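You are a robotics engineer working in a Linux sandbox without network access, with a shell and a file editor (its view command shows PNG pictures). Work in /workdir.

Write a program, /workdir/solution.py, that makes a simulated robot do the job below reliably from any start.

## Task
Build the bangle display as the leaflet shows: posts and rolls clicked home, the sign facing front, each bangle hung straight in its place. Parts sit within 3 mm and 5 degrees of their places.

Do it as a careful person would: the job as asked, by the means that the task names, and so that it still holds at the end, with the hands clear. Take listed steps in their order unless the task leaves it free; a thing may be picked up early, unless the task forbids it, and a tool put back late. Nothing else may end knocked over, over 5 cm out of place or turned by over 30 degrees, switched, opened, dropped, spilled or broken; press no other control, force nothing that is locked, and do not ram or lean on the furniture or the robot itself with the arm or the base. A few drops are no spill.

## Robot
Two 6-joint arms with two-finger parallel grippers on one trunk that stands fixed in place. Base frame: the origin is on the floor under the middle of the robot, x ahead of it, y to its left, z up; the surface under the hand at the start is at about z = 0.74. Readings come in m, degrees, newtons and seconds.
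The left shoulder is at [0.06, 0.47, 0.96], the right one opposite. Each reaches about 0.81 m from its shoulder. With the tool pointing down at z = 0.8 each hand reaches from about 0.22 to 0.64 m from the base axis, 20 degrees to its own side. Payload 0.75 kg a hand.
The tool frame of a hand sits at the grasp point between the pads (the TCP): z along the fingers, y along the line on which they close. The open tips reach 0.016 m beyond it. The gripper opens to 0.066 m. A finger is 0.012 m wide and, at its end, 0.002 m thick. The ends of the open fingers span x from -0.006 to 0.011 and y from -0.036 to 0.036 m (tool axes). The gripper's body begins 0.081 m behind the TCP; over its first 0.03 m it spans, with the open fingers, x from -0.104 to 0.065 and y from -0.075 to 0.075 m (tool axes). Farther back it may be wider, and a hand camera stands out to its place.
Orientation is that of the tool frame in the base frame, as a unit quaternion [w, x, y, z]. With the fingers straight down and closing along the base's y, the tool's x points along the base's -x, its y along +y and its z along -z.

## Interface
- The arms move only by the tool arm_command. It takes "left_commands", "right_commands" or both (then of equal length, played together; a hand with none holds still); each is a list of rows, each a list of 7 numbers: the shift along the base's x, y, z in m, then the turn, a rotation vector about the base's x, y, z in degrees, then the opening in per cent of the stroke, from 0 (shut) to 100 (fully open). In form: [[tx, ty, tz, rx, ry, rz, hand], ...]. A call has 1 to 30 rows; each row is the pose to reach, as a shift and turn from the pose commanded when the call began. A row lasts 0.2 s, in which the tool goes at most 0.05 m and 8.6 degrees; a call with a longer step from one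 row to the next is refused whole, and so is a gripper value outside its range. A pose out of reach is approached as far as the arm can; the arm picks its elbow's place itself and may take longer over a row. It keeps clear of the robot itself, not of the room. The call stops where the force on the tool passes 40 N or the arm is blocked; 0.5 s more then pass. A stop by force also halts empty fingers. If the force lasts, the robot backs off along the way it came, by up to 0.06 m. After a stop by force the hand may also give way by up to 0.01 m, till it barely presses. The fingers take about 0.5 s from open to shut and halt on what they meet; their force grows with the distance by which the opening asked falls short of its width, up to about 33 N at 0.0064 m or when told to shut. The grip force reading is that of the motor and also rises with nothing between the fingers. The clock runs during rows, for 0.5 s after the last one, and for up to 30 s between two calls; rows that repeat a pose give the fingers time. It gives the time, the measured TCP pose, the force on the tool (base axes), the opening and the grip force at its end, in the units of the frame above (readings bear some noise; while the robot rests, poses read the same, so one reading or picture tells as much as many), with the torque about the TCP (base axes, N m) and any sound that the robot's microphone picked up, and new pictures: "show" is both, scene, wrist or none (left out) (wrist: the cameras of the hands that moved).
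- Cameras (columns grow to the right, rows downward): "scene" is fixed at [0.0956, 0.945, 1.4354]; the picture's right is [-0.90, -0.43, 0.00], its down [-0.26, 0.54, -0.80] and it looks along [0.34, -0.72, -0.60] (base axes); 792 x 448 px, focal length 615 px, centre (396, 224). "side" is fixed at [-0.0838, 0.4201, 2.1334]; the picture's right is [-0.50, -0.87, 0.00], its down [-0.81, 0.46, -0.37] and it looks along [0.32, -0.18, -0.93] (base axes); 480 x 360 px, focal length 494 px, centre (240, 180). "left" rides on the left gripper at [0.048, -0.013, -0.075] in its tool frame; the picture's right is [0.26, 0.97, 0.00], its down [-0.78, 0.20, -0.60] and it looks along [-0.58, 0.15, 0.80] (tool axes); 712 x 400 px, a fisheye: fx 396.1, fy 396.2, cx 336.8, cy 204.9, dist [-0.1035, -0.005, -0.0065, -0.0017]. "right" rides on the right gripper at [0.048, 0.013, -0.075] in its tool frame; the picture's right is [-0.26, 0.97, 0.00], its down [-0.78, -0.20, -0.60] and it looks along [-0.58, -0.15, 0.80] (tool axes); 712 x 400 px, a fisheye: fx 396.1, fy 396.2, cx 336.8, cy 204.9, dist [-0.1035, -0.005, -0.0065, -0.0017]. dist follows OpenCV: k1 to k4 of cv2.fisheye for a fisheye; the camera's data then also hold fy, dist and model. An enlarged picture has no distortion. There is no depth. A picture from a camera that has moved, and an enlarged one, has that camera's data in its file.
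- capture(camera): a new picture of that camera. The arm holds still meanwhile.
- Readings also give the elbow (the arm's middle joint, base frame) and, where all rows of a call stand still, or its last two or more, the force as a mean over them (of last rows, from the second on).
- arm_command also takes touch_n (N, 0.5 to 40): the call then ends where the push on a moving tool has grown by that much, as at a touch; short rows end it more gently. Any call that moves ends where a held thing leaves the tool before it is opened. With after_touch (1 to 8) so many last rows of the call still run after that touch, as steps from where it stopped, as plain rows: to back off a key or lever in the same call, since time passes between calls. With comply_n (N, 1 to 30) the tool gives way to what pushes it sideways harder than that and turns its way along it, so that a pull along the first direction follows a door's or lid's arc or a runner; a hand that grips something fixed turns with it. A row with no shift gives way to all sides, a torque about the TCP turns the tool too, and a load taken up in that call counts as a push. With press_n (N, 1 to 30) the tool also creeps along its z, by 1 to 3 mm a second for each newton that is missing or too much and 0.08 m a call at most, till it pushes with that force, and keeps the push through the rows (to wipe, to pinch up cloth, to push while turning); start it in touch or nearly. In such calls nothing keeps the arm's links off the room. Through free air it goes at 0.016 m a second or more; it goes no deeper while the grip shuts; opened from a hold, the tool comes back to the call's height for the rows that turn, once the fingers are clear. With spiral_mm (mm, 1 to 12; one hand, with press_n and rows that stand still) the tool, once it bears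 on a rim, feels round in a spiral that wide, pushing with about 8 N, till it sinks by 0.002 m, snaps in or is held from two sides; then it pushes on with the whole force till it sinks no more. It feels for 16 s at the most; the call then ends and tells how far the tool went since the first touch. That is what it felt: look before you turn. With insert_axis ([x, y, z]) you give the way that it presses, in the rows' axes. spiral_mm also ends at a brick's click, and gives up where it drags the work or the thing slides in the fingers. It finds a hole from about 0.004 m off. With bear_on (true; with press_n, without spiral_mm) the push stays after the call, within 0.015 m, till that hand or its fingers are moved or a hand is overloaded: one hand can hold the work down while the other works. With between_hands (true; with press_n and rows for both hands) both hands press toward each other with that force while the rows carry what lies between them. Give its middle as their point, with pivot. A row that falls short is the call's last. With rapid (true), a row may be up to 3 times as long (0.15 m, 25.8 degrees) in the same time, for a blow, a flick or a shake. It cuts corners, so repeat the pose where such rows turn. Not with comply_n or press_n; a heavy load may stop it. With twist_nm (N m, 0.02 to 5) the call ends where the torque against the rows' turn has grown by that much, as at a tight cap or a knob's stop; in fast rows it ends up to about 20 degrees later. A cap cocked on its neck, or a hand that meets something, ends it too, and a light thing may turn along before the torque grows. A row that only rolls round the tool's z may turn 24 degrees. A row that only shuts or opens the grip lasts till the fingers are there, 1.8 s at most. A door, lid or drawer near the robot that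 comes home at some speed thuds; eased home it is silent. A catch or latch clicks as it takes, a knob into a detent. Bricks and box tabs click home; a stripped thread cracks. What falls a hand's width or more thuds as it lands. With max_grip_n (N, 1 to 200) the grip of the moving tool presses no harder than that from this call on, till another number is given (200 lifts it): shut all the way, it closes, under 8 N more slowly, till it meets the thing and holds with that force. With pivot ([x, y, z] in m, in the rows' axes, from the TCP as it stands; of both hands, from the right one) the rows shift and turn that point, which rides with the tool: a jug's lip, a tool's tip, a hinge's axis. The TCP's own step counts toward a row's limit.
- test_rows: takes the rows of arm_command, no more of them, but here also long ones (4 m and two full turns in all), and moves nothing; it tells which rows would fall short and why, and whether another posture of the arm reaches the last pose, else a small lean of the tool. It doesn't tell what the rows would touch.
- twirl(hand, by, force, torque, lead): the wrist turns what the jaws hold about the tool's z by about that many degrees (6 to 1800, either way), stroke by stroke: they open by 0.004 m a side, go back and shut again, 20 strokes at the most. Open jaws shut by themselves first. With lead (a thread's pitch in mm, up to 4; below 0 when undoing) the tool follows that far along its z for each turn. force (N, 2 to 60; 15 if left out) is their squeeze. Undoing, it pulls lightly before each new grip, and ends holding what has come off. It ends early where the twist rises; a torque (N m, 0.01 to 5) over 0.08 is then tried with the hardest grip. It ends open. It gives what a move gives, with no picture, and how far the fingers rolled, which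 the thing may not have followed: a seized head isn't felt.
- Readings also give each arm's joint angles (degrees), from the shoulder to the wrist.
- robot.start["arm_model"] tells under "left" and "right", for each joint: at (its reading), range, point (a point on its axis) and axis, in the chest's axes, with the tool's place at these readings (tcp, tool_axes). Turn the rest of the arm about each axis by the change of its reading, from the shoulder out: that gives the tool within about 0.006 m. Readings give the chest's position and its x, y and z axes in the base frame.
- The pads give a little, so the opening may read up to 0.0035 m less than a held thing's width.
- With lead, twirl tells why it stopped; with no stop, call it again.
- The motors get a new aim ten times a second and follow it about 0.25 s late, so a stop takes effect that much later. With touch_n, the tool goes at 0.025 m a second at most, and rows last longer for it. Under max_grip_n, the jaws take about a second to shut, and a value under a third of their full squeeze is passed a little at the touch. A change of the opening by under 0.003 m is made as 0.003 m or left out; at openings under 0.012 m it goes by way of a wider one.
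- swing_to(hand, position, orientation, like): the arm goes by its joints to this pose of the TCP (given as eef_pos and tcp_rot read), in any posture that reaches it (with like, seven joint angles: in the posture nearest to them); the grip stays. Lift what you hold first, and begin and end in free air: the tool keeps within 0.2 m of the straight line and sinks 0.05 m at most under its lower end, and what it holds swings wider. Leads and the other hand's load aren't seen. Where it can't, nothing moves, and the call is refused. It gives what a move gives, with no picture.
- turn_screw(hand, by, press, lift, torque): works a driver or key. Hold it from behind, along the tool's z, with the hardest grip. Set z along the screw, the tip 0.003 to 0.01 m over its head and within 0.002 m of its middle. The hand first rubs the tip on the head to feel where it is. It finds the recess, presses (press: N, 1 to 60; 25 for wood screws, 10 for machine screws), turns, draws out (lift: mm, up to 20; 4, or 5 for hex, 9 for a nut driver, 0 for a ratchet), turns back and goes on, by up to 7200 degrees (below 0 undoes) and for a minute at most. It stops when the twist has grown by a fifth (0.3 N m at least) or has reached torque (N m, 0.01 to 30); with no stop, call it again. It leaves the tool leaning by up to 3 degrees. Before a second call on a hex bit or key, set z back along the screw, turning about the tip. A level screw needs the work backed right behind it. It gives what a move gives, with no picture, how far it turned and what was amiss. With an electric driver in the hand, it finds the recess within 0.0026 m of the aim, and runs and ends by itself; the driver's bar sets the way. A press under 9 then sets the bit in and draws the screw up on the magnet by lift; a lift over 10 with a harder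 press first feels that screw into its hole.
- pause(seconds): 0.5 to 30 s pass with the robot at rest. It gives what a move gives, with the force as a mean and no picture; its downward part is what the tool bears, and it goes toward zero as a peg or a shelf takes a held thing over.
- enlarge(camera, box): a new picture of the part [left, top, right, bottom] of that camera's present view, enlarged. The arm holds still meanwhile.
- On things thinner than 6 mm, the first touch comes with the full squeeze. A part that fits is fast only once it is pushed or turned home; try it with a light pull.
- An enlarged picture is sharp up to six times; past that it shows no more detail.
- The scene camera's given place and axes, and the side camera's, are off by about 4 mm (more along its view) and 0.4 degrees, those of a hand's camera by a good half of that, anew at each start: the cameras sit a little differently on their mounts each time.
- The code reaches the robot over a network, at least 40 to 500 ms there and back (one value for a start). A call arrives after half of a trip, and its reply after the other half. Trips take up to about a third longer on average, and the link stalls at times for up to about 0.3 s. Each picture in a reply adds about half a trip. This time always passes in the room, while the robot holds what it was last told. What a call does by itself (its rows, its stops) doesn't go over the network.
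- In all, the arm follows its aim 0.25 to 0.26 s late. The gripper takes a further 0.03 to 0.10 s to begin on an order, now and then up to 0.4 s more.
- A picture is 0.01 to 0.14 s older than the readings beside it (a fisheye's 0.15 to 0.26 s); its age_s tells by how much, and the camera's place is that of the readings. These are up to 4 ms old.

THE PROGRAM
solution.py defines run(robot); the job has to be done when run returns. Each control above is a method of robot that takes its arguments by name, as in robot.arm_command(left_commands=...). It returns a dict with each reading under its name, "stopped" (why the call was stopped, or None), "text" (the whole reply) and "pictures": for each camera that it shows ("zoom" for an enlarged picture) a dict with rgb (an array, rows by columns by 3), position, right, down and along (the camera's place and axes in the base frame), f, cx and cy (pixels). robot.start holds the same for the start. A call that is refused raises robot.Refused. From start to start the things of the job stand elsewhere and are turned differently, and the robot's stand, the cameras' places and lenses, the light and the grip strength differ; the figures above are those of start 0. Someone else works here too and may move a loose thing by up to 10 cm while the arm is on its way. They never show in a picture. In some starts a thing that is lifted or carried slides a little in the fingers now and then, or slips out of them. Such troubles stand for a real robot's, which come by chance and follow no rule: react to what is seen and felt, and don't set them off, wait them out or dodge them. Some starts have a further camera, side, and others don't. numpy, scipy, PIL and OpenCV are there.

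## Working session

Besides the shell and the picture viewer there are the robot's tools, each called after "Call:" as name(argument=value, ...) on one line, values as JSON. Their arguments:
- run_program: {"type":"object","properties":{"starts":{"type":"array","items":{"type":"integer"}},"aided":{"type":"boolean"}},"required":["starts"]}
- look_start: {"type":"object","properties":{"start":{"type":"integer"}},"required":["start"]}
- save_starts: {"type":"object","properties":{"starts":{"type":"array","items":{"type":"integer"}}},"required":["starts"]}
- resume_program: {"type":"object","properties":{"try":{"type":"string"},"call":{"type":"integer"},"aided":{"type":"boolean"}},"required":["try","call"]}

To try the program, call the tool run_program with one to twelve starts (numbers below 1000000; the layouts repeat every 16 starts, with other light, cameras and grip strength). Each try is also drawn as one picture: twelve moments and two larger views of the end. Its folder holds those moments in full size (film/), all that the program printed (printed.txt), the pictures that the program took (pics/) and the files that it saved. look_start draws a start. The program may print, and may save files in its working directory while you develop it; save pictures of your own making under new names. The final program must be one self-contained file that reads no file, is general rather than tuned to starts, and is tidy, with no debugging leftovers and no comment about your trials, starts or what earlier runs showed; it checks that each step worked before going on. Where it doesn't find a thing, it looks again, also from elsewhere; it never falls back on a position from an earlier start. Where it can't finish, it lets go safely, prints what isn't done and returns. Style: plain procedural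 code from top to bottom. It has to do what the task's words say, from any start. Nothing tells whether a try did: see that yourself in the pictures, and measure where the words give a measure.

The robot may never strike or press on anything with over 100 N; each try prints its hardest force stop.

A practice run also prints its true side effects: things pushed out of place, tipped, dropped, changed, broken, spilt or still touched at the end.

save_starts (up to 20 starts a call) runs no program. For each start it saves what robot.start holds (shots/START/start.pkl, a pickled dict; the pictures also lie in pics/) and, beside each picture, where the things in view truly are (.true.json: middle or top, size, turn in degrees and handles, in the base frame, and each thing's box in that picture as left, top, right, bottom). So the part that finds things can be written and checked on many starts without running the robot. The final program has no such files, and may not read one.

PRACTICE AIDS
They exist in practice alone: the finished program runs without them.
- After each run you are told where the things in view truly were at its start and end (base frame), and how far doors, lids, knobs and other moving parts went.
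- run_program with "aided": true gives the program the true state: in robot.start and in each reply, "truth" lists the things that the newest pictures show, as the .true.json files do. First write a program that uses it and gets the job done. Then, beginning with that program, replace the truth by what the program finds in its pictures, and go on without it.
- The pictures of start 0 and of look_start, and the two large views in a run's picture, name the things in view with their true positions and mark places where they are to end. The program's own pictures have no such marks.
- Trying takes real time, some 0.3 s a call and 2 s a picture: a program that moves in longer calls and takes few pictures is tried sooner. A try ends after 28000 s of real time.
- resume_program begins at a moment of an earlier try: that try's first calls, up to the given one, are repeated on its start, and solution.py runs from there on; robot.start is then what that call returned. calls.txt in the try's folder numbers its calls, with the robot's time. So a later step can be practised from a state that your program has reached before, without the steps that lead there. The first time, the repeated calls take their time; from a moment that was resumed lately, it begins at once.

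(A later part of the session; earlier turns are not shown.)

```bash
cd /workdir && cat src/e_plan.py
```

```text
# ---------------------------------------------------------------- ways through the room

TRAVEL = np.array([0.6, 0.6, 0.45, 0.2, 0.25, 0.15])    # metres moved for each radian of each joint
PARK = {hand: np.array([-12 * side, -22, 108, 0, 75, 0]) * DEG for hand, side in SIDE.items()}


def hand_things(T, opening):
    return [(BODY, T)] + [(FINGERS[side], T @ shift(0, side * opening / 2, 0)) for side in (-1, 1)]


def arm_things(hand, q=None):
    arm = ARM[hand]
    points, lines, _ = chain(hand, arm["q"] if q is None else q)
    links = [(LINK, pose(axes(lines[1], points[k + 1] - points[k]), points[k])) for k in (1, 2)]
    return hand_things(tool(hand, q), arm["width"]) + links


def room(*left_out):
    """All that stands about, but for the arms and the things named."""
    return [(STAND, pose())] + [(SHAPES[name], T) for name, T in PLACES.items() if name not in left_out]


def hand_beads(T, opening):
    """Middles and radii of the beads that fill a hand at each pose, opened that wide."""
    beads = np.r_[FINGER_BEADS, BODY_BEADS]
    sides = np.r_[np.sign(FINGER_BEADS[:, 1]), np.zeros(len(BODY_BEADS))]
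    return carry(T, beads[:, :3] + np.reshape(opening, (-1, 1, 1)) / 2 * sides[:, None] * Y), beads[:, 3]


def arm_clearance(hand, q, opening, things, load=None):
    """How far the arm, with a load (name, grasp), stays off the things and off the table at each posture."""
    T = tool(hand, q)
    centres, radii = hand_beads(T, opening)
    if load:
        beads = BEADS[load[0]]
        centres, radii = np.concatenate([centres, carry(T @ inverse(load[1]), beads[:, :3])], 1), np.r_[radii, beads[:, 3]]
    points = chain(hand, q)[0]
    fore = points[:, 2:3] + np.linspace(0, 0.85, 6)[:, None] * (points[:, 3:4] - points[:, 2:3])
    return (np.minimum(clearance(centres, radii, things), clearance(fore, np.full(6, 0.045), things)),
            (centres[..., 2] - radii).min(1) - TABLE)


def strain(q):
    """How unfit each posture is for fine work: near a joint's end, stretched out or with a straight wrist."""
    ends = ramp(-np.minimum(q - LOW, HIGH - q), -14 * DEG, 0).sum(-1)
    cost = (1.5 * ends + 2 * ramp(-q[..., 2], -55 * DEG, -25 * DEG) + 4 * ramp(-abs(q[..., 4]), -28 * DEG, -8 * DEG)
            + 1.5 * ramp(abs(q[..., 3]), 60 * DEG, 170 * DEG) + 0.3 * abs(q[..., 5]) / np.pi)
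    return np.nan_to_num(cost, nan=np.inf)


def lane_postures(hand, lanes):
    """For each lane of tool poses: the strain of its better posture, and the postures along it."""
    cost, q = np.full(len(lanes), np.inf), np.zeros(lanes.shape[:2] + (6,))
    near = np.flatnonzero(np.isfinite(postures(hand, lanes[:, 0])[..., 0]).any(1))
    both = postures(hand, lanes[near])
    costs = np.where(np.ptp(both, axis=1).max(-1) < 45 * DEG, strain(both).max(1), np.inf)
    cost[near], q[near] = costs.min(1), both[np.arange(len(near)), :, costs.argmin(1)]
    return cost, q


def between_postures(a, b, step):
    return np.linspace(a, b, int(np.linalg.norm((b - a) * TRAVEL) / step) + 2)


def way_to(hand, goal, opening):
    """Postures, joined by straight moves of the joints, that lead to the goal without touching anything."""
    arm = ARM[hand]
    things = room(arm["held"]) + arm_things(OTHER[hand])
    load = (arm["held"], arm["grasp"]) if arm["held"] else None

    def margin(q):
        return np.minimum(*arm_clearance(hand, q, opening, things, load))

    ends = np.array([arm["q"], goal])
    tight = margin(ends)

    def free(a, b):
        q = between_postures(a, b, 0.012)
        away = np.linalg.norm((q[:, None] - ends) * TRAVEL, axis=2)
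        return (margin(q) >= (tight - 0.002 + 0.12 * away).min(1).clip(max=0.022)).all()

    if free(*ends):
        return list(ends)
    trees = [[[end]] for end in ends]
    for count in range(1500):
        grown, other = trees[count % 2], trees[1 - count % 2]
        wish = ends[0] + RANDOM.uniform(-0.1, 1.1) * (ends[1] - ends[0]) + RANDOM.normal(size=6) * 0.45 - np.eye(6)[1] * 0.35
        branch = min(grown, key=lambda path: np.linalg.norm((path[-1] - wish) * TRAVEL))
        step = wish.clip(LOW, HIGH) - branch[-1]
        tip = branch[-1] + step * min(1, RANDOM.uniform(0.03, 0.25) / np.linalg.norm(step * TRAVEL))
        if not free(branch[-1], tip):
            continue
        grown.append(branch + [tip])
        facing = min(other, key=lambda path: np.linalg.norm((path[-1] - tip) * TRAVEL))
        if free(tip, facing[-1]):
            path = (grown[-1] + facing[::-1])[::1 - 2 * (count % 2)]
            short = path[:1]
            while len(path) > 1:
                k = next((k for k in range(len(path) - 1, 1, -1) if free(path[0], path[k])), 1)
                path = path[k:]
                short.append(path[0])
            return short
    raise Setback(f"no free way for the {hand} arm")


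def go(robot, hand, goal, opening=None):
    """Takes the arm to a posture through free air; the fingers change only once it is there."""
    arm = ARM[hand]
    arm["trim"] = np.zeros(6)
    for _ in range(3):
        corners = way_to(hand, goal, arm["width"])
        path = corners[:1]
        for a, b in zip(corners, corners[1:]):
            steps = between_postures(a, b, 0.03)
            path += [(steps[0] + steps[1]) / 2, *steps[1:-1], (steps[-2] + steps[-1]) / 2, b]
        play(robot, hand, led(hand, path))
        if arm["adrift"] or abs(arm["q"] - goal).max() > 6 * DEG:
            swing(robot, hand, goal)
        if abs(arm["q"] - goal).max() < 10 * DEG:
            if opening is not None and abs(opening - arm["opening"]) > 0.003:
                grip(robot, hand, opening)
            return
    raise Setback(f"the {hand} arm does not get there")


def park(robot, hand):
    if abs(ARM[hand]["q"] - PARK[hand]).max() > 8 * DEG or ARM[hand]["opening"] < OPEN:
        go(robot, hand, PARK[hand], OPEN)


# ---------------------------------------------------------------- grasps

STANDOFF, LIFT, PASSING = 0.045, 0.04, 5.0


def kind_of(name):
    return name.split()[-1]


def bites(name):
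    """Where fingers may close on a part (mm): middle, closing line, way in, width, how far the tips go past, cost."""
    around = about(1, np.arange(24) * 15 * DEG)
    if kind_of(name) == "bangle":
        return [((-34, 0, 0), R @ X, R @ Y, 9.6, past, cost + (0.8 if 0.1 < abs(R[0, 0]) < 0.99 else 0))
                for R in about(2, np.array([-60, -30, -15, 0, 15, 30, 60, 90]) * DEG) for past, cost in ((4, 0.3), (8, 0))]
    if kind_of(name) == "roll":
        return [((0, y, 25), R @ X, R @ Z, 26, 8, y / 14) for R in around for y in (0, 12, 26, 42, 58)]
    if kind_of(name) == "post":
        a, b, length = SHAPES[name][0]["half"] * 2 / MM
        return [((0, 0, z), line, way, width, depth / 2 - 1 + more, cost + abs(z - 0.6 * length) / 40 - more / 20)
                for line, way, width, depth, cost in ((Y, X, b, a, 0.3), (X, Y, a, b, 0.5))
                for z in np.linspace(22, length - 12, 7) for more in (0, 6)]
    return ([((0, y, 30), X, -Z, 12, 7, abs(y) / 20) for y in (-20, 0, 20)] + [((0, 0, 10), X, Z, 12, 7, 2)]
            + [((0, 28 * s, 28), X, -s * Y, 12, 7, 2) for s in (-1, 1)]
            + [((0, y, 20), Z, s * X, 40, 5, 2) for s in (-1, 1) for y in (-24, 0, 24)])


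def grasps_of(name):
    """Tool poses in the part's frame, with the width that each closes on and its cost."""
    found = []
    for middle, line, way, width, past, cost in bites(name):
        for lean in np.array([-56, -42, -28, -14, 0, 14, 28, 42, 56]) * DEG:
            pad = np.array([4, 0, 15.5 - (past - 6 * abs(np.sin(lean))) / np.cos(lean)])
            for R in (axes(s * line, turn(line * lean) @ way) for s in (1, -1)):
                found.append((pose(R, (middle - R @ pad) * MM), width * MM, cost + 1.6 * lean ** 2))
    grasps, widths, costs = map(np.array, zip(*found))
    fine = clearance(*hand_beads(grasps, widths + 0.008), [(SHAPES[name], pose())]) > 0.0022
    return grasps[fine], widths[fine], costs[fine]


def likenesses(name):
    """The turns that leave a part as it was."""
    halves = pose(about(2, np.array([0] if name == "sign" else [0, np.pi])))
    if kind_of(name) != "bangle":
        return halves
    return (halves[:, None] @ pose(about(1, np.arange(24) * 15 * DEG))).reshape(-1, 4, 4)


def seat(name):
    carrier, place = STEPS[name]
    if kind_of(name) == "bangle":
        return pose(PLACES["plinth"][:3, :3], carry(PLACES[carrier], (0, place[1], 0.025)) + (HANG - 0.025) * Z)
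    return PLACES[carrier] @ shift(*place)


def lead_in(name):
    """Offsets from a part's seat, along which it is brought there."""
    if kind_of(name) == "bangle":
        out = PLACES["plinth"][:3, 1] * np.sign(STEPS[name][1][1])
        return [0.058 * out + 0.011 * Z, 0.028 * out + 0.011 * Z, 0.011 * Z, 0 * Z]
    return [0.05 * Z, 0.033 * Z, 0.017 * Z, 0 * Z]


def backed(T, by):
    return T @ shift(0, 0, -by)


def rate(hand, name, T, grasps, widths, placing):
    """The cost of taking a part at T, or of placing it there, with each grasp; and the part's best likeness for it."""
    turns = likenesses(name)
    at = (T @ turns[:, None] @ grasps).reshape(-1, 4, 4)
    widths = np.tile(widths, len(turns))
    if placing:
        lane = [(moved(at, offset), widths) for offset in lead_in(name)]
        lane += [(backed(at, by), widths + 0.014) for by in (0, 0.02, STANDOFF)]
    else:
        lane = [(backed(at, STANDOFF), 0 * widths + OPEN), (moved(at, LIFT * Z), widths)]
        lane += [(backed(at, by), np.minimum(widths + 0.022, OPEN)) for by in (0.02, 0)]
    cost, q = lane_postures(hand, np.stack([poses for poses, _ in lane], 1))
    tightest, things = np.full(len(at), 0.03), room(name)
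    for k in range(len(lane))[::-1]:
        live = np.flatnonzero(np.isfinite(cost))
        gap, height = arm_clearance(hand, q[live, k], lane[k][1][live], things)
        tightest[live] = np.minimum(tightest[live], gap)
        cost[live[(gap < 0.002) | (height < -0.0005)]] = np.inf
    cost = (cost + 4 * ramp(-tightest, -0.010, -0.002)).reshape(len(turns), -1)
    best = cost.argmin(0)
    return cost.min(0), turns[best], q.reshape(len(turns), len(grasps), -1, 6)[best, np.arange(len(grasps)), 0]


def second_grasps(name, first, width, grasps, widths, costs, count):
    """The cheapest grasps (cost, tool pose, width) that the other hand can add to the first one."""
    turns = likenesses(name)[::2 if kind_of(name) == "bangle" else 1]
    order = np.argsort(costs)[:count]
    order = order[np.isfinite(costs[order])]
    seconds = (turns[:, None] @ grasps[order]).reshape(-1, 4, 4)
    widths, costs = np.tile(widths[order], len(turns)), np.tile(costs[order], len(turns))
    gaps = np.full(len(seconds), 0.03)
    for ours, theirs, opening in ((0, 0, widths + 0.022), (0, STANDOFF, OPEN + 0 * widths), (0.025, 0, widths)):
        live = np.flatnonzero((gaps > 0.005) & (seconds[:, :3, 2] @ first[:3, 2] < 0.35))
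        gaps[np.setdiff1d(np.arange(len(gaps)), live)] = 0
        gaps[live] = np.minimum(gaps[live], clearance(*hand_beads(backed(seconds[live], theirs), opening[live]),
                                                      hand_things(backed(first, ours), width + 0.016)))
    costs = np.where(gaps > 0.005, costs + 3 * ramp(-gaps, -0.016, -0.005), np.inf)
    return [(costs[k], seconds[k], widths[k]) for k in np.argsort(costs) if np.isfinite(costs[k])]


def meeting(name, giver, first, second):
    """Cost and postures (giver's, taker's at its standoff) to pass a part, over the table before the plinth."""
    taker = OTHER[giver]
    middle = np.array([np.clip(PLACES["plinth"][0, 3] - 0.14, 0.33, 0.44), 0, 0.98])
    turns = Rotation.from_quat(RANDOM.normal(size=(1500, 4))).as_matrix()
    parts = pose(turns, middle + RANDOM.uniform(-1, 1, (1500, 3)) * [0.03, 0.1, 0.07] - turns @ first[:3, 3])
    cost, ours = lane_postures(giver, np.stack([parts @ first, parts @ backed(first, STANDOFF)], 1))
    more, theirs = lane_postures(taker, np.stack([parts @ backed(second, STANDOFF), parts @ second], 1))
    cost += more
    for k in np.argsort(cost)[:25]:
        if np.isfinite(cost[k]):
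            links = arm_things(giver, ours[k, 0])[-2:]
            gaps = (arm_clearance(giver, ours[k], OPEN, room(name), (name, first))
                    + arm_clearance(taker, theirs[k], OPEN, room(name) + links))
            if np.min(gaps) > 0.022:
                return cost[k], ours[k, 0], theirs[k, 0]
    return np.inf, None, None


def placing_costs(name):
    grasps, widths, costs = grasps_of(name)
    return grasps, widths, costs, {hand: costs + rate(hand, name, seat(name), grasps, widths, True)[0] for hand in SIDE}


def choose_pick(name):
    """The hand, grasp, width and standoff posture for taking a part, with an eye to how it will go on from there."""
    grasps, widths, costs, onward = placing_costs(name)
    choices = []
    for hand in SIDE:
        taking, turns, q = rate(hand, name, PLACES[name], grasps, widths, False)
        taking += RANDOM.uniform(0, 0.3, len(taking)) + STATE["misses"] * RANDOM.uniform(0, 0.6, len(taking))
        total = taking + np.minimum(onward[hand], costs + 4 * PASSING)
        for k in np.argsort(taking + 0.4 * costs)[:60]:
            least = taking[k] + 0.4 * costs[k] + PASSING
            if least + onward[OTHER[hand]].min() < total.min():
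                seconds = second_grasps(name, grasps[k], widths[k], grasps, widths, onward[OTHER[hand]], 60)
                total[k] = min([total[k]] + [least + cost for cost, _, _ in seconds[:1]])
        k = total.argmin()
        choices.append((total[k], hand, turns[k] @ grasps[k], widths[k], q[k]))
    cost, *choice = min(choices, key=lambda choice: choice[0])
    if not np.isfinite(cost):
        raise Setback(f"no grasp reaches the {name}")
    return choice


def choose_pass(name, giver):
    """The other hand's grasp and width, and both postures, for passing a part on."""
    grasps, widths, costs, onward = placing_costs(name)
    first, width = ARM[giver]["grasp"], ARM[giver]["width"]
    onward = np.minimum(onward[OTHER[giver]], costs + 4 * PASSING + RANDOM.uniform(0, 6, len(costs)))
    choices = []
    for cost, second, second_width in second_grasps(name, first, width, grasps, widths, onward, 400)[:40]:
        if choices and cost > min(choice[0] for choice in choices) - 0.5:
            break
        more, ours, theirs = meeting(name, giver, first, second)
        choices.append((cost + more, second, second_width, ours, theirs))
    cost, *choice = min(choices, key=lambda choice: choice[0], default=(np.inf,))
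    if not np.isfinite(cost):
        raise Setback(f"no way to pass the {name} on")
    return choice
```

```bash
cd /workdir && cat src/f_find.py
```

```text
# ---------------------------------------------------------------- looking

def camera(hand, q=None):
    return tool(hand, q) @ ARM[hand]["mount"]


def camera_pose(picture):
    R = np.column_stack([picture["right"], picture["down"], picture["along"]])
    return pose(Rotation.from_matrix(R).as_matrix(), picture["position"])


def dress(picture, hand):
    """Adds to a hand camera's picture its pose, its colour layers and what hides the room in it."""
    picture = dict(picture, hand=hand, q=ARM[hand]["q"], T=camera(hand), screens=arm_things(OTHER[hand]))
    STATE[hand, "table"] = prepare(picture, STATE.get((hand, "table")))
    picture["free"] = unhidden(picture, hand_things(tool(hand), ARM[hand]["width"])[1:], 0.02)
    if "dist" in picture:
        rows, columns = np.indices(picture["free"].shape)
        picture["free"][np.hypot(columns - picture["cx"], rows - picture["cy"]) > 0.9 * picture["f"]] = 0
        if ARM[hand]["width"] > OPEN - 0.003:
            STATE[hand, "lens"] = dict(picture, T=pose())
    return picture


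def look(robot, hand, points=None):
    """A picture from the hand's camera: whole, or enlarged round the points."""
    if points is None:
        return dress(robot.capture(camera=hand)["pictures"][hand], hand)
    lens = STATE[hand, "lens"]
    pixels, size = project(lens, carry(inverse(camera(hand)), points)), np.array(lens["free"].shape[::-1])
    half = np.clip(np.ptp(pixels, axis=0).max() / 2 + 35, 90, size[1] / 2)
    middle = np.clip((pixels.min(0) + pixels.max(0)) / 2, half, size - half)
    reply = robot.enlarge(camera=hand, box=[int(v) for v in (*(middle - half), *(middle + half))])
    return dress(reply["pictures"]["zoom"], hand)


def loose(*left_out):
    return [(SHAPES[name], T) for name, T in PLACES.items() if name not in BUILT and name not in left_out]


def error_levers(hand, q):
    """How the camera's pose against the plinth follows from the errors of both arms and of the plinth's pose."""
    T = camera(hand, q)
    eye, H, k = T[:3, 3], np.zeros((6, 39)), 18 * (hand == "right")
    H[:, k:k + 6] = levers(hand, q, eye)
    H[:, k + 6:k + 12] = np.eye(6)
    H[:3, k + 9:k + 12] = np.cross(np.eye(3), eye - SHOULDER[hand]).T
    H[:3, k + 12:k + 15] = H[3:, k + 15:k + 18] = T[:3, :3]
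    H[:, 36:] = -np.eye(6)[:, [0, 1, 5]]
    H[:3, 38] = -np.cross(Z, eye - PLACES["plinth"][:3, 3])
    return H, H[:, k:k + 6] @ np.diag(PLAY ** 2) @ H[:, k:k + 6].T + spread(0.0006, 0.1 * DEG)


def sighting(picture, group, slack):
    """Fits the group to a picture whose pose is as unsure as the calibration and that slack make it."""
    H, noise = error_levers(picture["hand"], picture["q"])
    return fit([picture], group, loose(), H @ STATE["doubt"] @ H.T + noise + slack, picture["T"][:3, 3])


def anchor(picture):
    """Takes the picture's true pose from the display that it shows, and improves the calibration by it."""
    hand, group = picture["hand"], [(SHAPES[name], PLACES[name]) for name in BUILT]
    picture["T"] = camera(hand, picture["q"])
    for slack in (spread(0.001, 0.2 * DEG), spread(0.006, 1.2 * DEG)):
        motion, share, left = sighting(picture, group, slack)
        if share > 0.55:
            break
    else:
        return False
    H, noise = error_levers(hand, picture["q"])
    noise = noise + 3 * left
    miss = twist_between(picture["T"], inverse(motion) @ picture["T"])
    if miss @ np.linalg.solve(H @ STATE["doubt"] @ H.T + noise, miss) > 40:
        STATE["doubt"][36:, 36:] += np.diag([0.005, 0.005, 2 * DEG]) ** 2
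    gain = STATE["doubt"] @ H.T @ np.linalg.inv(H @ STATE["doubt"] @ H.T + noise)
    STATE["doubt"] = STATE["doubt"] - gain @ H @ STATE["doubt"]
    errors = gain @ miss
    for (each, arm), error in zip(ARM.items(), errors[:36].reshape(2, 18)):
        arm["offsets"] = arm["offsets"] + error[:6]
        arm["base"] = twisted(arm["base"], error[6:12], SHOULDER[each])
        arm["mount"] = arm["mount"] @ pose(turn(error[15:]), error[12:15])
        if arm["held"]:
            PLACES[arm["held"]] = tool(each) @ inverse(arm["grasp"])
    nudge = twisted(pose(), np.r_[errors[36:38], 0, 0, 0, errors[38]], PLACES["plinth"][:3, 3])
    for name in BUILT:
        PLACES[name] = nudge @ PLACES[name]
    picture["T"] = nudge @ inverse(motion) @ picture["T"]
    return True


def marks_of(name):
    """Some points spread over a thing, in its own frame."""
    beads = BEADS[name][:, :3]
    if name == "plinth":
        return np.array([(x, y, 25) for x in (-68, -20, 45, 68) for y in (-83, 0, 83)]) * MM
    if name == "sign":
        return np.array([(x, y, z) for x in (-7, 0) for y in (-38, -13, 13, 38) for z in (2, 20, 38)]) * MM
    return beads[np.linspace(0, len(beads) - 1, min(len(beads), 16)).astype(int)]


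def view_point(hand, names, before):
    """Cost and posture from which the hand's camera sees the things best, from another side than before."""
    marks = [carry(PLACES[name], marks_of(name)) for name in names]
    middle = 0.65 * marks[0].mean(0) + 0.35 * marks[-1].mean(0)
    count, lens = 5000, STATE[hand, "lens"]
    ways = about(2, RANDOM.uniform(0, 2 * np.pi, count)) @ about(1, RANDOM.uniform(12, 72, count) * DEG) @ Z
    spots = np.c_[RANDOM.uniform(-0.15, 0.15, count) + 0.03 * SIDE[hand], RANDOM.uniform(-0.22, 0.05, count), np.ones(count)]
    R = axes(RANDOM.normal(size=(count, 3)), -ways) @ np.swapaxes(axes(Y, spots), 1, 2)
    eyes = pose(R, middle + ways * RANDOM.uniform(0.19, 0.33, (count, 1)))
    q = np.r_[postures(hand, eyes @ inverse(ARM[hand]["mount"])).reshape(-1, 6), ARM[hand]["q"][None]]
    eyes = np.r_[np.repeat(eyes, 2, 0), camera(hand)[None]]
    ways, far = unit(eyes[:, :3, 3] - middle), np.linalg.norm(eyes[:, :3, 3] - middle, axis=1)
    travel = np.linalg.norm((q - ARM[hand]["q"]) * TRAVEL, axis=1)
    cost = 0.4 * strain(q) + 1.2 * np.nan_to_num(travel) + 0.3 * (travel > 0) + 7 * far + 9 * (far > 0.36)
    cost += 1.5 * ramp(ways[:, 2], 0.8, 1) + 1.5 * ramp(-ways[:, 2], -0.5, -0.3)
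    for picture in before:
        cost += 5 * ramp(abs(ways @ unit(picture["T"][:3, 3] - middle)), 0.3, 0.95)
    live = np.argsort(cost)[:900]
    live = live[np.isfinite(cost[live])]
    things = room() + arm_things(OTHER[hand])
    live = live[np.minimum(*arm_clearance(hand, q[live], OPEN, things)) > 0.026][:400]
    if not len(live):
        return np.inf, None
    for name, points, weight in zip(names, marks, (9, 4)):
        inside = sample(lens["free"], project(lens, carry(inverse(eyes[live]), points))) > 0.5
        hiding = room(name) + arm_things(OTHER[hand]) + ([(SHAPES[name], PLACES[name])] if name == "sign" else [])
        seen = in_sight(np.repeat(eyes[live, :3, 3], len(points), 0), np.tile(points, (len(live), 1)), hiding,
                        -0.0062 if name == "sign" else 0.0).reshape(inside.shape)
        cost[live] += weight * (1 - (seen & inside).mean(1))
        if name == "sign":
            cost[live] += 3 * ramp(-abs(ways[live] @ PLACES[name][:3, 0]), -0.5, -0.2)
    best = live[cost[live].argmin()]
    return cost[best], q[best]


def close_look(robot, hands, names, before):
    """Brings the best placed of the hands to a good view of the things and takes an enlarged picture."""
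    _, q, hand = min((view_point(hand, names, before) + (hand,) for hand in hands), key=lambda view: view[0])
    if q is None:
        raise Setback(f"no view of the {names[0]}")
    if abs(q - ARM[hand]["q"]).max() > 0 or ARM[hand]["opening"] < OPEN:
        go(robot, hand, q, OPEN)
    return look(robot, hand, np.concatenate([carry(PLACES[name], marks_of(name)) for name in names]))


# ---------------------------------------------------------------- finding things

def corners_of(name):
    return np.concatenate([shape["centre"] + shape["half"] * [(i, j, k) for i in (-1, 1) for j in (-1, 1) for k in (-1, 1)]
                           for shape in SHAPES[name] if shape["kind"] != "hole"])


def rests(name):
    """The ways in which a thing can rest on a flat top, centred over the origin."""
    side, edge = about(1, 90 * DEG), about(0, 90 * DEG)
    turns = {"bangle": [edge], "post": [side, edge], "roll": [np.eye(3), side], "sign": [np.eye(3), side]}
    for R in turns.get(kind_of(name), [np.eye(3)]):
        corners = corners_of(name) @ R.T
        low, high = corners.min(0), corners.max(0)
        yield pose(R, -np.r_[(low + high)[:2] / 2, low[2]]), high - low


def probes(name, rest, size):
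    """Points within a resting thing with their colours, and pairs of points (low, high) just beside it."""
    if name == "leaflet":
        within = [((-0.096 + 0.5 * z, y, z), "marble") for y in np.linspace(-0.2, 0.2, 7) for z in (0.008, 0.05, 0.12, 0.2)]
        beside = [(-0.11, y, 0) for y in np.linspace(-0.2, 0.2, 8)] + [(x, y, 0) for x in (-0.1, -0.08, -0.06) for y in (-0.225, 0.225)]
        return within, np.array([beside, beside])
    within = []
    for shape in SHAPES[name]:
        if shape["kind"] != "hole":
            beads = carry(rest, beads_in([shape])[:, :3])
            within += [(p, shape["colour"]) for p in beads[::len(beads) // 24 + 1]]
    if kind_of(name) == "bangle":
        beside = np.concatenate([about(2, np.arange(n) * 2 * np.pi / n) @ X * r for r, n in ((0.02, 6), (0.047, 14))])
    else:
        (a, b), run = size[:2] / 2 + 0.006, np.linspace(-0.7, 0.7, 5)
        beside = np.array([p for s in (-1, 1) for t in run for p in ((s * a, t * b, 0), (t * a, s * b, 0))])
    return within, np.array([beside, beside + size[2] * Z])


def likeness(name, views, within, beside, T):
    """How well the thing's colours, and the table beside it, fit at each pose in the views (picture, free pixels)."""
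    own, points = SHAPES[name][0]["colour"], np.array([p for p, _ in within])
    plain = np.array([colour == own for _, colour in within])
    sums = np.zeros((4, len(T)))
    for picture, free in views:
        pixels = project(picture, carry(T, points))
        seen, like = sample(free, pixels), sample(layer(picture, own), pixels)
        if not plain.all():
            like[:, ~plain] = np.maximum(0.6 * like, sample(layer(picture, "wood"), pixels))[:, ~plain]
        low, high = (project(picture, carry(T, level)) for level in beside)
        open_ = np.minimum(sample(free, low), sample(free, high))
        odd = np.minimum(*(np.maximum(sample(layer(picture, own), p), 0.5 - 0.5 * sample(layer(picture, "table"), p))
                           for p in (low, high)))
        sums += [(seen * like).mean(1), seen.mean(1), (open_ * odd).mean(1), open_.mean(1)]
    return sums[0] / (sums[1] + 0.15) - (sums[2] + 0.04) / (sums[3] + 0.15)


def views_for(name, pictures):
    hiding = [(SHAPES[other], T) for other, T in PLACES.items() if other != name] + [(STAND, pose())]
    return [(picture, picture["free"] * unhidden(picture, hiding + picture["screens"], 0.006)) for picture in pictures]


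def search(name, pictures):
    """For each way of resting, the likeness and pose at which the pictures show the thing best; the best first."""
    views, seeds = views_for(name, pictures), []
    spots = np.c_[RANDOM.uniform(0.17, 0.92, 90000), RANDOM.uniform(-0.65, 0.75, 90000), np.full(90000, TABLE + 0.008)]
    for picture, free in views:
        pixels = project(picture, spots.reshape(300, 300, 3))
        seeds.append(spots[(sample(layer(picture, SHAPES[name][0]["colour"]), pixels) * sample(free, pixels)).ravel() > 0.5])
    seeds, found = np.concatenate(seeds), []
    if len(seeds) < 3:
        return []
    for rest, size in rests(name):
        within, beside = probes(name, rest, size)
        yaw = RANDOM.uniform(0, 2 * np.pi, 2500)
        inner = np.array([p for p, _ in within])[RANDOM.integers(len(within), size=2500)]
        tries = np.c_[(seeds[RANDOM.integers(len(seeds), size=2500)] - (about(2, yaw) @ inner[..., None])[..., 0])[:, :2], yaw]
        step = np.array([size[:2].max() / 12, size[:2].max() / 12, 0.15])
        for shrink in (1, 0.6, 0.35, 0.2, 0.1, 0):
            T = pose(about(2, tries[:, 2]), np.c_[tries[:, :2], np.full(len(tries), TABLE)])
            merit = likeness(name, views, within, beside, T)
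            best = tries[np.argsort(-merit)[:30]]
            tries = np.r_[best, np.repeat(best, 16, 0) + RANDOM.normal(size=(480, 3)) * step * shrink]
        found.append((merit.max(), T[merit.argmax()] @ rest))
    return sorted((each for each in found if each[0] > 0.3), key=lambda each: -each[0])


def reversals(name, T):
    """The poses with nearly the same outline as this one."""
    middle = (corners_of(name).min(0) + corners_of(name).max(0)) / 2
    lines = {"plinth": [Z], "post": [X], "sign": [X, Y, Z]}.get(kind_of(name), [])
    return [T] + [T @ twisted(pose(), np.r_[0, 0, 0, line * np.pi], middle) for line in lines]


def lettering(picture, T):
    """How well the sign's face toward the camera agrees with this pose: letters high on its front, a blank back."""
    facing = -unit(picture["T"][:3, 3] - carry(T, 0.02 * Z)) @ T[:3, 0]
    bands = []
    for heights in (range(23, 33), range(7, 17)):
        points = carry(T, np.array([(-6.1 * np.sign(facing), y, z) for y in range(-32, 33) for z in heights]) * MM)
        pixels = project(picture, points)
        seen = in_sight(picture["T"][:3, 3], points, room("sign") + picture["screens"], 0.002)
        seen &= sample(picture["free"], pixels).ravel() > 0.5
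        light = sample(picture["lab"], pixels)[seen, 0, 0]
        bands.append(np.mean(light > np.percentile(light, 25) + 12) if seen.sum() > 100 else 0)
    if abs(facing) < 0.15:
        return 0.0
    return bands[0] - bands[1] if facing > 0 else 0.1 - max(bands)


def agreement(name, pictures, T):
    """The share of the thing's points in sight that show its colour."""
    shape = SHAPES[name][0]
    points, votes = carry(T, beads_in([shape])[:, :3]), []
    for picture in pictures:
        pixels = project(picture, points)
        seen = in_sight(picture["T"][:3, 3], points, room(name) + picture["screens"], 0.001)
        seen &= sample(picture["free"], pixels).ravel() > 0.5
        like = cv2.dilate(layer(picture, shape["colour"]), np.ones((5, 5)))
        votes += list(sample(like, pixels).ravel()[seen])
    return np.mean(votes) if len(votes) > 2 else 0.0


def refine(name, pictures, T, doubt):
    """The share of the thing's outline that the pictures show near this pose, and its pose there."""
    middle = carry(T, BEADS[name][:, :3].mean(0))
    motion, share, _ = fit(pictures, [(SHAPES[name], T)], room(name), doubt, middle)
    return share * ramp(agreement(name, pictures, motion @ T), 0.3, 0.7), motion @ T


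def flat(metres, radians):
    """The doubt in the pose of a thing that rests on a flat top."""
    return np.diag([metres, metres, 0.002, 0.5 * DEG, 0.5 * DEG, radians]) ** 2


def overview(robot, hand, x, y, heading, lean):
    """A picture from high over the table."""
    R = about(2, -SIDE[hand] * heading * DEG) @ about(1, np.pi - lean * DEG)
    q = postures(hand, pose(R, (x, SIDE[hand] * y, 1.07)))
    if not np.isfinite(strain(q).min()):
        return []
    go(robot, hand, q[strain(q).argmin()], OPEN)
    return [look(robot, hand)]


def random_overviews(robot):
    pictures = []
    for hand in SIDE:
        park(robot, OTHER[hand])
        for _ in range(3):
            pictures += overview(robot, hand, *RANDOM.uniform((0.28, 0.0, -60, -25), (0.5, 0.45, 90, 10)))
    return pictures


def find_plinth(pictures):
    """Finds the plinth by its outline and sockets, and moves all that is built on it along."""
    before = {name: PLACES.pop(name) for name in BUILT if name in PLACES}
    choices = []
    for picture in pictures:
        for _, T in search("plinth", [picture]):
            for PLACES["plinth"] in reversals("plinth", T):
                motion, share, _ = sighting(picture, [(SHAPES["plinth"], PLACES["plinth"])], spread(0.004, DEG))
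                choices.append((share, PLACES.pop("plinth"), picture))
    PLACES.update(before)
    share, T, picture = max(choices, key=lambda choice: choice[0], default=(0, None, None))
    if share < 0.7:
        return False
    for name, place in before.items():
        PLACES[name] = T @ inverse(before["plinth"]) @ place
    PLACES["plinth"] = T
    STATE["doubt"][36:, 36:] += np.diag([0.02, 0.02, 5 * DEG]) ** 2
    return anchor(picture)


def place_pictures(pictures):
    for picture in pictures:
        anchor(picture)
    for picture in pictures:
        picture["T"] = camera(picture["hand"], picture["q"])


def find_missing(pictures):
    for name in SHAPES:
        if name not in PLACES:
            for _, T in search(name, pictures)[:1]:
                PLACES[name] = T


def survey(robot):
    """Finds the plinth, calibrates both arms on it, and finds all else."""
    pictures = []
    for hand in SIDE:
        park(robot, OTHER[hand])
        for view in ((0.33, 0.36, 0, -12), (0.46, 0.25, -25, -5), (0.36, 0.2, 65, -10), (0.3, 0.08, 20, -18)):
            pictures += overview(robot, hand, *view)
    for _ in range(4):
        if "plinth" in PLACES or find_plinth(pictures):
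            place_pictures(pictures)
            find_missing(pictures)
            if len(PLACES) == len(SHAPES):
                return
        pictures = pictures[-6:] + random_overviews(robot)
    if "plinth" not in PLACES:
        raise Setback("the plinth is not to be found")


def locate(robot, name):
    """Finds out exactly how a loose part lies, looking again from elsewhere until that is beyond doubt."""
    pictures, votes, chosen = [], 0, None
    for _ in range(7):
        if name not in PLACES:
            wide = random_overviews(robot)
            place_pictures(wide)
            find_missing(wide)
            pictures, votes = [], 0
            continue
        picture = close_look(robot, SIDE, [name], pictures[-1:])
        pictures.append(picture)
        fits = [[refine(name, [picture], U, flat(0.004, 3 * DEG)) for U in reversals(name, T)]
                for _, T in search(name, [picture])]
        fits = max(fits, key=lambda each: max(share for share, _ in each), default=[(0, None)])
        if max(share for share, _ in fits) < 0.55:
            del PLACES[name]
            find_missing([look(robot, picture["hand"])])
            votes = 0
            continue
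        if np.ndim(votes):
            fits = [min(fits, key=lambda each: apart(each[1], T)[1]) for T in reversals(name, chosen)]
        if name == "sign":
            votes = votes + np.array([lettering(picture, T) + 0.06 * T[2, 2] for _, T in fits])
        else:
            votes = votes + np.array([share for share, _ in fits])
        chosen, PLACES[name] = fits[0][1], fits[votes.argmax()][1]
        if len(votes) == 1 or votes.max() - np.sort(votes)[-2] > 0.045 or len(pictures) > 2:
            return
    raise Setback(f"the {name} is not to be found")


def observe(robot, name, hands, doubt):
    """Measures a part's pose against the display from two sides."""
    holder = [hand for hand in SIDE if ARM[hand]["held"] == name]
    pictures, anchored = [], []
    for _ in range(5):
        picture = close_look(robot, hands, [name, STEPS[name][0]], pictures[-1:] if len(anchored) > 1 else pictures)
        pictures.append(picture)
        if not anchor(picture):
            continue
        picture["then"] = PLACES[name]
        anchored.append(picture)
        if len(anchored) < 2:
            continue
        steady = [dict(each, T=PLACES[name] @ inverse(each["then"]) @ each["T"]) for each in anchored] if holder else anchored
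        share, T = refine(name, steady, PLACES[name], doubt)
        if share < 0.7:
            share, T = max((share, T), refine(name, steady, PLACES[name], doubt * 6), key=lambda each: each[0])
            share, T = refine(name, steady, T, doubt / 4)
        if share > 0.5:
            PLACES[name] = T
            for hand in holder:
                ARM[hand]["grasp"] = inverse(T) @ tool(hand)
            return anchored
    raise Setback(f"the {name} is not seen where it should be")
```

```bash
cd /workdir && cat src/g_job.py; cat dev/hooks.py dev/mk dev/lib.py
```

```text
# ---------------------------------------------------------------- taking and passing parts

def close_on(robot, hand, name, grasp, width, doubt):
    """From the standoff: makes sure where the part is, goes in and grips it."""
    arm = ARM[hand]
    share, T = refine(name, [look(robot, hand)], PLACES[name], doubt)
    if share < 0.45:
        raise Setback(f"the {name} is not where it was")
    target = T @ grasp
    glide(robot, hand, backed(target, 0.025), opening=width + 0.022)
    settle(robot, hand, glide(robot, hand, target, 0.005), 0.0013)
    grip(robot, hand, 0)
    if not width - 0.005 < arm["width"] < width + 0.0025:
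        raise Setback(f"the grip missed the {name}")
    arm.update(held=name, grasp=grasp)


def let_go(robot, hand):
    """Opens the fingers a little and draws them back."""
    arm = ARM[hand]
    arm["held"] = None
    grip(robot, hand, arm["width"] + 0.016)
    glide(robot, hand, backed(tool(hand), STANDOFF), 0.005)


def pick(robot, name):
    hand, grasp, width, q = choose_pick(name)
    park(robot, OTHER[hand])
    go(robot, hand, q, OPEN)
    close_on(robot, hand, name, grasp, width, flat(0.003, 2 * DEG))
    glide(robot, hand, moved(tool(hand), LIFT * Z))
    return hand


def pass_on(robot, name, giver):
    taker = OTHER[giver]
    grasp, width, ours, theirs = choose_pass(name, giver)
    park(robot, taker)
    go(robot, giver, ours)
    go(robot, taker, posture(taker, backed(PLACES[name] @ grasp, STANDOFF), theirs), OPEN)
    close_on(robot, taker, name, grasp, width, spread(0.003, 3 * DEG))
    let_go(robot, giver)
    park(robot, giver)
    return taker


# ---------------------------------------------------------------- putting parts in their places

def tool_for(hand, T):
    return T @ ARM[hand]["grasp"]


def hover(robot, hand, T, within):
    """Brings the held part to a pose from above, with every joint coming from the same side each time."""
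    arm = ARM[hand]
    q = posture(hand, tool_for(hand, T), arm["q"])
    onward = posture(hand, tool_for(hand, moved(T, -0.004 * Z)), q) - q
    back = np.where(onward < 0, -1, 1) * np.maximum(abs(onward) * 1.5, np.array([0.2, 0.3, 0.3, 0.7, 0.6, 0.7]) * DEG)
    for _ in range(5):
        play(robot, hand, led(hand, [arm["q"], q - back, q - back, *np.linspace(q - back, q, 5)[1:]]))
        miss = twist_between(PLACES[arm["held"]], T)
        if np.linalg.norm(miss[:3] * [1, 1, 0.5]) < within and np.linalg.norm(miss[3:]) < 500 * within * DEG + 0.2 * DEG:
            break
        arm["trim"] += 0.75 * (q - arm["q"]).clip(-DEG, DEG)
    return q


def bear(robot, hand, q, poses, forces):
    """Takes the held part along the poses, pressing it down with the forces."""
    path = [q]
    for T in poses:
        path.append(posture(hand, tool_for(hand, T), path[-1]))
    pushes = [pressing(hand, p, T[:3, 3], -force * Z) for p, T, force in zip(path[1:], poses, np.broadcast_to(forces, len(poses)))]
    play(robot, hand, [aim + push for aim, push in zip(led(hand, path)[1:], pushes + pushes[-1:])])
    return path[-1]


def height_over_seat(name):
    return PLACES[name][2, 3] - seat(name)[2, 3]


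def sight_in(robot, hand, name, T):
    """Holds the part at a pose against its seat, by what the other hand's camera sees."""
    for _ in range(3):
        hover(robot, hand, seat(name) @ T, 0.0015)
        believed = PLACES[name]
        observe(robot, name, [OTHER[hand]], spread(0.003, 2.5 * DEG))
        metres, radians = apart(believed, PLACES[name])
        if metres < 0.004 and radians < 3 * DEG:
            return


def slot_sign(robot, hand):
    """Leads the sign in by one corner: against the slot's back, then against its end, then upright and down."""
    def leaning(x, y, z, back, over):
        corner = np.array([0.006, 0.04 * side, 0])
        return twisted(pose(), np.r_[np.array([x, y * side, z]) * MM, -side * over * DEG, back * DEG, 0], corner)

    side = 1 if (tool(hand)[:3, 2] @ seat("sign")[:3, 1]) < 0 else -1
    sight_in(robot, hand, "sign", leaning(-2.5, -4, 30, 6, 7))
    sight_in(robot, hand, "sign", leaning(-2.5, -4, 20, 6, 7))
    q = hover(robot, hand, seat("sign") @ leaning(-2.5, -4, 18, 6, 7), 0.0008)
    stages = [(-2.5, -4, 18, 6, 7), (-2.5, -4, 13, 6, 7), (1.5, -4, 12, 6, 7), (1.2, -4, 10, 0, 7), (0, 1.5, 9, 0, 6),
              (0, 0.5, 6, 0, 0), (0, 0, 0, 0, 0)]
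    for a, b in zip(stages, stages[1:]):
        q = bear(robot, hand, q, [seat("sign") @ leaning(*stage) for stage in np.linspace(a, b, 7)[1:]], 2)
    bear(robot, hand, q, [seat("sign")] * 3, 6)


def push_on(robot, hand, name):
    """Sets a post in its socket or a roll on its post, and presses it home."""
    depth = 0.015 if kind_of(name) == "post" else 0.010
    sight_in(robot, hand, name, shift(0, 0, depth + 0.016))
    sight_in(robot, hand, name, shift(0, 0, depth + 0.005))
    q = hover(robot, hand, seat(name) @ shift(0, 0, depth + 0.003), 0.0007)
    q = bear(robot, hand, q, [seat(name) @ shift(0, 0, z) for z in np.linspace(depth + 0.002, depth - 0.005, 6)], 1)
    q = bear(robot, hand, q, [seat(name) @ shift(0, 0, z) for z in np.linspace(depth - 0.006, 0, 6)], 2)
    STATE["heard"] = ""
    for force in (5, 10, 15, 20, 25, 30):
        bear(robot, hand, q, [seat(name)] * 2, [force - 2.5, force])
        if "click" in STATE["heard"]:
            break
    bear(robot, hand, q, [seat(name)] * 3, [force / 2, force / 4, 0])


def hang(robot, hand, name):
    """Threads a bangle on its roll and lowers it till it all but rests there."""
    way = [inverse(seat(name)) @ moved(seat(name), offset) for offset in lead_in(name)]
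    sight_in(robot, hand, name, way[0])
    glide(robot, hand, tool_for(hand, seat(name) @ way[2]), 0.006)
    sight_in(robot, hand, name, shift(0, 0, 0.005))
    hover(robot, hand, seat(name) @ shift(0, 0, 0.0005), 0.0008)


def put(robot, name, hand):
    """Takes the held part to its place, by way of the other hand where this one cannot, and lets it go."""
    for passes in range(4):
        arm = ARM[hand]
        cost, turns, q = rate(hand, name, seat(name), arm["grasp"][None], np.array([arm["width"]]), True)
        if cost[0] < PASSING + 4 * passes + 2:
            break
        hand = pass_on(robot, name, hand)
    else:
        raise Setback(f"the {name} cannot be brought to its place")
    arm["grasp"] = turns[0] @ arm["grasp"]
    park(robot, OTHER[hand])
    go(robot, hand, q[0])
    if name == "sign":
        slot_sign(robot, hand)
    elif kind_of(name) == "bangle":
        hang(robot, hand, name)
    else:
        push_on(robot, hand, name)
    let_go(robot, hand)
    park(robot, hand)
    return hand


def misfit(name):
    """How far a part is off its seat, in metres and radians."""
    T, S = PLACES[name], seat(name)
    if kind_of(name) == "bangle":
        return np.linalg.norm(T[:3, 3] - S[:3, 3]), np.arccos(min(abs(T[:3, 1] @ S[:3, 1]), 1))
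    return min((apart(T @ each, S) for each in likenesses(name)), key=lambda gap: gap[1])


def build_in(robot, name):
    locate(robot, name)
    hand = put(robot, name, pick(robot, name))
    PLACES[name] = PLACES[name] if misfit(name)[0] > 0.01 else seat(name)
    observe(robot, name, [OTHER[hand]], spread(0.003, 3 * DEG))
    metres, radians = misfit(name)
    if metres > 0.0025 or radians > 4 * DEG:
        raise Setback(f"the {name} sits badly")
    BUILT.append(name)


def begin(robot):
    for store in (ARM, PLACES, STATE):
        store.clear()
    BUILT[:] = ["plinth"]
    arm_doubt = np.repeat([1 * DEG, 3 * DEG, 0.008, 0.4 * DEG, 0.0025, 0.3 * DEG], 3)
    STATE.update(doubt=np.diag(np.r_[arm_doubt, arm_doubt, 0, 0, 0] ** 2), heard="", misses=0)
    for hand in SIDE:
        mount = inverse(read_tool(robot.start, hand)) @ camera_pose(robot.start["pictures"][hand])
        ARM[hand] = dict(offsets=np.zeros(6), base=pose(), mount=mount, trim=np.zeros(6), way=np.zeros(6),
                         opening=OPEN, held=None, grasp=None, adrift=True)
    note(robot.start)
    for hand, arm in ARM.items():
        arm["aim"] = arm["q"] - sag(hand, arm["q"])
        dress(robot.start["pictures"][hand], hand)


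def run(robot):
    begin(robot)
    survey(robot)
    for name in STEPS:
        build_in(robot, name)


# ---- development hooks (not part of the final file)
import pickle, time, traceback, functools, os, copy
np.set_printoptions(suppress=True, linewidth=220, precision=2)
DEV = dict(n=0, log=[], t=0.0, truth={}, pic=0, fits=[], shots=[], depth=0)
def dlog(*a): DEV['log'].append(f"{DEV['n']:3d} " + ' ' * DEV['depth'] + ' '.join(map(str, a)))
def tw(A, B):
    t = twist_between(A, B); return f"{t[:3]*1e3}mm {t[3:]/DEG}deg"
class Spy:
    def __init__(s, robot): s.r = robot; s.start = robot.start; s.Refused = robot.Refused
    def __getattr__(s, name):
        def f(**kw):
            r = getattr(s.r, name)(**kw); DEV['n'] += 1
            for t in r.get('truth') or []: DEV['truth'][t['name']] = t
            if 'time_s' in r: DEV['t'] = r['time_s']
            extra = [l for l in r['text'].split('\n') if not l.startswith(('left', 'right', 'time_s', 'chest')) and name not in ('capture', 'enlarge') and l.strip()]
            if extra or r.get('stopped'): dlog('   >>', name, r.get('stopped'), extra)
            return r
        return f
def wrap(name, after=None, before=None):
    f = globals()[name]
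    @functools.wraps(f)
    def g(*a, **k):
        if before: before(*a, **k)
        r = f(*a, **k)
        if after: after(r, *a, **k)
        return r
    globals()[name] = g
def section(name):
    f = globals()[name]
    def g(*a, **k):
        dlog(name, *[x for x in a if isinstance(x, str)], f"t={DEV['t']:.0f}"); DEV['depth'] += 1
        try: return f(*a, **k)
        except Setback as e:
            if not getattr(e, 'told', 0): dlog('SETBACK', e); e.told = 1
            raise
        finally: DEV['depth'] -= 1
    globals()[name] = g
def overlay(tag, pictures, group, others):
    ims = []
    for c in pictures:
        im = c['rgb'].copy(); im[c['free'] < .5] = im[c['free'] < .5] // 2 + 20
        for g, col in (([(SHAPES[n], PLACES[n]) for n in BUILT if n in PLACES], (0, 255, 255)), (group, (255, 0, 0))):
            f = edge_profiles(c, g, others + c['screens'] if g is group else group + c['screens'], 2) if g else None
            if f:
                for u in f[1]: cv2.circle(im, (int(round(u[0])), int(round(u[1]))), 1, col, -1)
        ims.append(cv2.copyMakeBorder(im, 0, 712 - im.shape[0], 0, 712 - im.shape[1], 0) if len(pictures) > 1 else im)
    DEV['pic'] += 1; fn = f"o{DEV['n']:03d}_{DEV['pic']:03d}_{tag.replace(' ', '_')}.jpg"
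    cv2.imwrite(fn, np.hstack(ims)[..., ::-1], [1, 85]); return fn
def a_refine(r, name, pictures, T, doubt):
    dlog('refine', name, len(pictures), f'{r[0]:.2f}', tw(T, r[1]), overlay(name, pictures, [(SHAPES[name], r[1])], room(name))[:8])
def b_anchor(p): DEV['a'] = (camera(p['hand'], p['q']), PLACES['plinth'])
def a_sighting(r, *a): DEV['share'] = r[1]
def a_anchor(r, p):
    if not r or np.linalg.norm(twist_between(DEV['a'][0], p['T'])[:3]) > .004 or DEV['share'] < .7: dlog('anchor', p['hand'], r, f"{DEV['share']:.2f}", tw(DEV['a'][0], p['T']), '' if r else overlay('anchor', [p], [], [])[:8])
def state(hand):
    a = ARM[hand]; n = a['held']
    return (f"part-seat {tw(seat(n), PLACES[n])} " if n else '') + f"F{a['force']} w{a['width']*1e3:.1f}"
def a_hover(r, robot, hand, T, within): dlog('hover miss', tw(T, PLACES[ARM[hand]['held']]), 'F', ARM[hand]['force'])
def a_bear(r, robot, hand, q, poses, forces): dlog('bear', np.ravel(forces)[-1], state(hand), 'dq', (ARM[hand]['aim'] + sag(hand, r) - ARM[hand]['q']) / DEG)
def a_settle(r, robot, hand, q, within): dlog('settle', tw(tool(hand, q), tool(hand)), 'F', ARM[hand]['force'])
def a_grip(r, robot, hand, o): dlog('grip', hand, f'{o*1e3:.0f} -> {ARM[hand]["width"]*1e3:.1f}')
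def a_pick(r, name):
    T = PLACES[name] @ r[1]; dlog('choice', r[0], 'z', T[:3, 2], 'y', T[:3, 1], 'at', (r[1][:3, 3] * 1e3).round(), (r[3] / DEG).round())
def a_go(r, robot, hand, goal, opening=None):
    e = (ARM[hand]['q'] - goal) / DEG
    if abs(e).max() > 2.5: dlog('go off', hand, e, (goal / DEG).round())
def a_swing(r, robot, hand, q): dlog('swing', hand)
def a_observe(r, robot, name, *a):
    t = DEV['truth'].get({'sign': 'name sign'}.get(name, name))
    dlog('observed', name, tw(seat(name), PLACES[name]), 'truth', t and (t['centre'], t['yaw'], t['tilt']))
def a_survey(r, robot):
    for n, T in PLACES.items():
        t = DEV['truth'].get({'sign': 'name sign', 'plinth': 'marble plinth'}.get(n, n)); c = carry(T, (corners_of(n).min(0) + corners_of(n).max(0)) / 2)
        dlog('found', n, (c * 1e3).round(), t and ((c - t['centre']) * 1e3).round())
    for h, a in ARM.items(): dlog(h, a['offsets'] / DEG, tw(pose(p=SHOULDER[h]), a['base'] @ pose(p=SHOULDER[h])))
def b_build(robot, name):
    pickle.dump((DEV['n'], ARM, PLACES, BUILT, {k: ({j: w for j, w in v.items() if j not in ('lab', 'tone', 'layers', 'screens')} if isinstance(v, dict) else v) for k, v in STATE.items()}), open(f"state{DEV['n']:03d}.pkl", 'wb'))
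wrap('refine', a_refine); wrap('sighting', a_sighting); wrap('anchor', a_anchor, b_anchor); wrap('hover', a_hover); wrap('bear', a_bear)
wrap('settle', a_settle); wrap('grip', a_grip); wrap('choose_pick', a_pick); wrap('go', a_go); wrap('swing', a_swing); wrap('observe', a_observe); wrap('survey', a_survey)
wrap('build_in', None, b_build)
for _n in ('survey', 'build_in', 'locate', 'pick', 'pass_on', 'put', 'let_go', 'recover', 'press_home', 'set_down', 'straighten', 'check_all'):
    if _n in globals(): section(_n)
_run = run
def run(robot):
    t0 = time.time()
    try: (globals().get('experiment') or _run)(Spy(robot))
    except Exception: dlog(traceback.format_exc())
    finally:
        dlog(f"end t={DEV['t']:.0f} real {time.time()-t0:.0f} cpu {time.process_time():.0f}", BUILT); open('log.txt', 'w').write('\n'.join(DEV['log']) + '\n')
#!/bin/bash
cd /workdir; cat src/*.py dev/hooks.py "$@" > solution.py; python3 -c "exec(open('solution.py').read())"
import sys,glob,json,pickle
for f in sorted(glob.glob('/workdir/src/*.py')): exec(compile(open(f).read(),f,'exec'))
from PIL import Image
np.set_printoptions(suppress=True,linewidth=200,precision=2)
def campose(c): return pose(Rotation.from_matrix(np.array([c['right'],c['down'],c['along']]).T).as_matrix(),c['position'])
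def rd(r,h):
    w,x,y,z=r[h+'_tcp_rot']; return pose(Rotation.from_quat([x,y,z,w]).as_matrix(),r[h+'_eef_pos'])
def loadpic(f):
    c=json.load(open(f[:-4]+'.json')); c['rgb']=cv2.imread(f)[...,::-1].copy(); c['T']=campose(c); prepare(c); c['free']=np.ones(c['rgb'].shape[:2],np.float32); c['screens']=[]; return c
def truth(s):
    th={}
    for c in ['scene','side','left','right']:
        for t in json.load(open(f'/workdir/shots/{s}/pics/000_{c}.true.json'))['things']: th[t['name']]=t
    return th
def draw(im,c,group,col=(255,0,0),k=1,others=[]):
    f=edge_profiles(c,group,others,2)
    if f:
      for u in (f[1]+.5)*k-.5:
        x,y=int(round(u[0])),int(round(u[1]))
        if 0<=x<im.shape[1]-1 and 0<=y<im.shape[0]-1: im[y:y+1+(k>1),x:x+1+(k>1)]=col
def finger_free(c,Ttool,w,grow=7):
    m=np.zeros(c['rgb'].shape[:2],np.uint8)
    for s in fingers(w):
        P=(s['a'][:,None]+np.linspace(0,1,6)[:,None]*(s['b']-s['a'])[:,None]).reshape(-1,3)
        cv2.fillConvexPoly(m,cv2.convexHull(project(c,carry(Ttool,P)).clip(-2000,2000).astype(np.int32)),1)
    if 'dist' in c:
        yy,xx=np.mgrid[:m.shape[0],:m.shape[1]]; m[np.hypot(xx-c['cx'],yy-c['cy'])>365]=1
    return 1-cv2.dilate(m,np.ones((2*grow+1,)*2)).astype(np.float32)
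def tile(ims,n,f='/tmp/a.png',scale=1):
    h=max(i.shape[0] for i in ims); w=max(i.shape[1] for i in ims)
    ims=[np.pad(i,((0,h-i.shape[0]),(0,w-i.shape[1]),(0,0))) for i in ims]; ims+=[ims[0]*0]*(-len(ims)%n)
    im=np.vstack([np.hstack(ims[k:k+n]) for k in range(0,len(ims),n)])
    if scale!=1: im=cv2.resize(im,None,fx=scale,fy=scale,interpolation=cv2.INTER_AREA)
    Image.fromarray(im).save(f)
def true_pose(t):
    n=t['name']; c=np.array(t['centre']); Rz=lambda a:turn(Z*a*DEG); y=t['yaw']
    if 'bangle' in n: return [pose(turn(X*np.pi/2),c)]
    if 'plinth' in n: return [pose(Rz(y+90),c-Z*.012)]
    if 'sign' in n: return [pose(Rz(y+90),c-Z*.02)]
    if 'post' in n:
        R=Rz(y+90)@turn(Y*np.pi/2); return [pose(Q,c-Q[:,2]*t['size'][2]/2) for Q in (R,Rz(180)@R)]
    R=Rz(y+90); Rs=[R] if t['tilt']<40 else [R@turn(Y*s*t['tilt']*DEG) for s in(1,-1)]
    return [pose(Q,c-Q[:,2]*.019) for Q in Rs]
```

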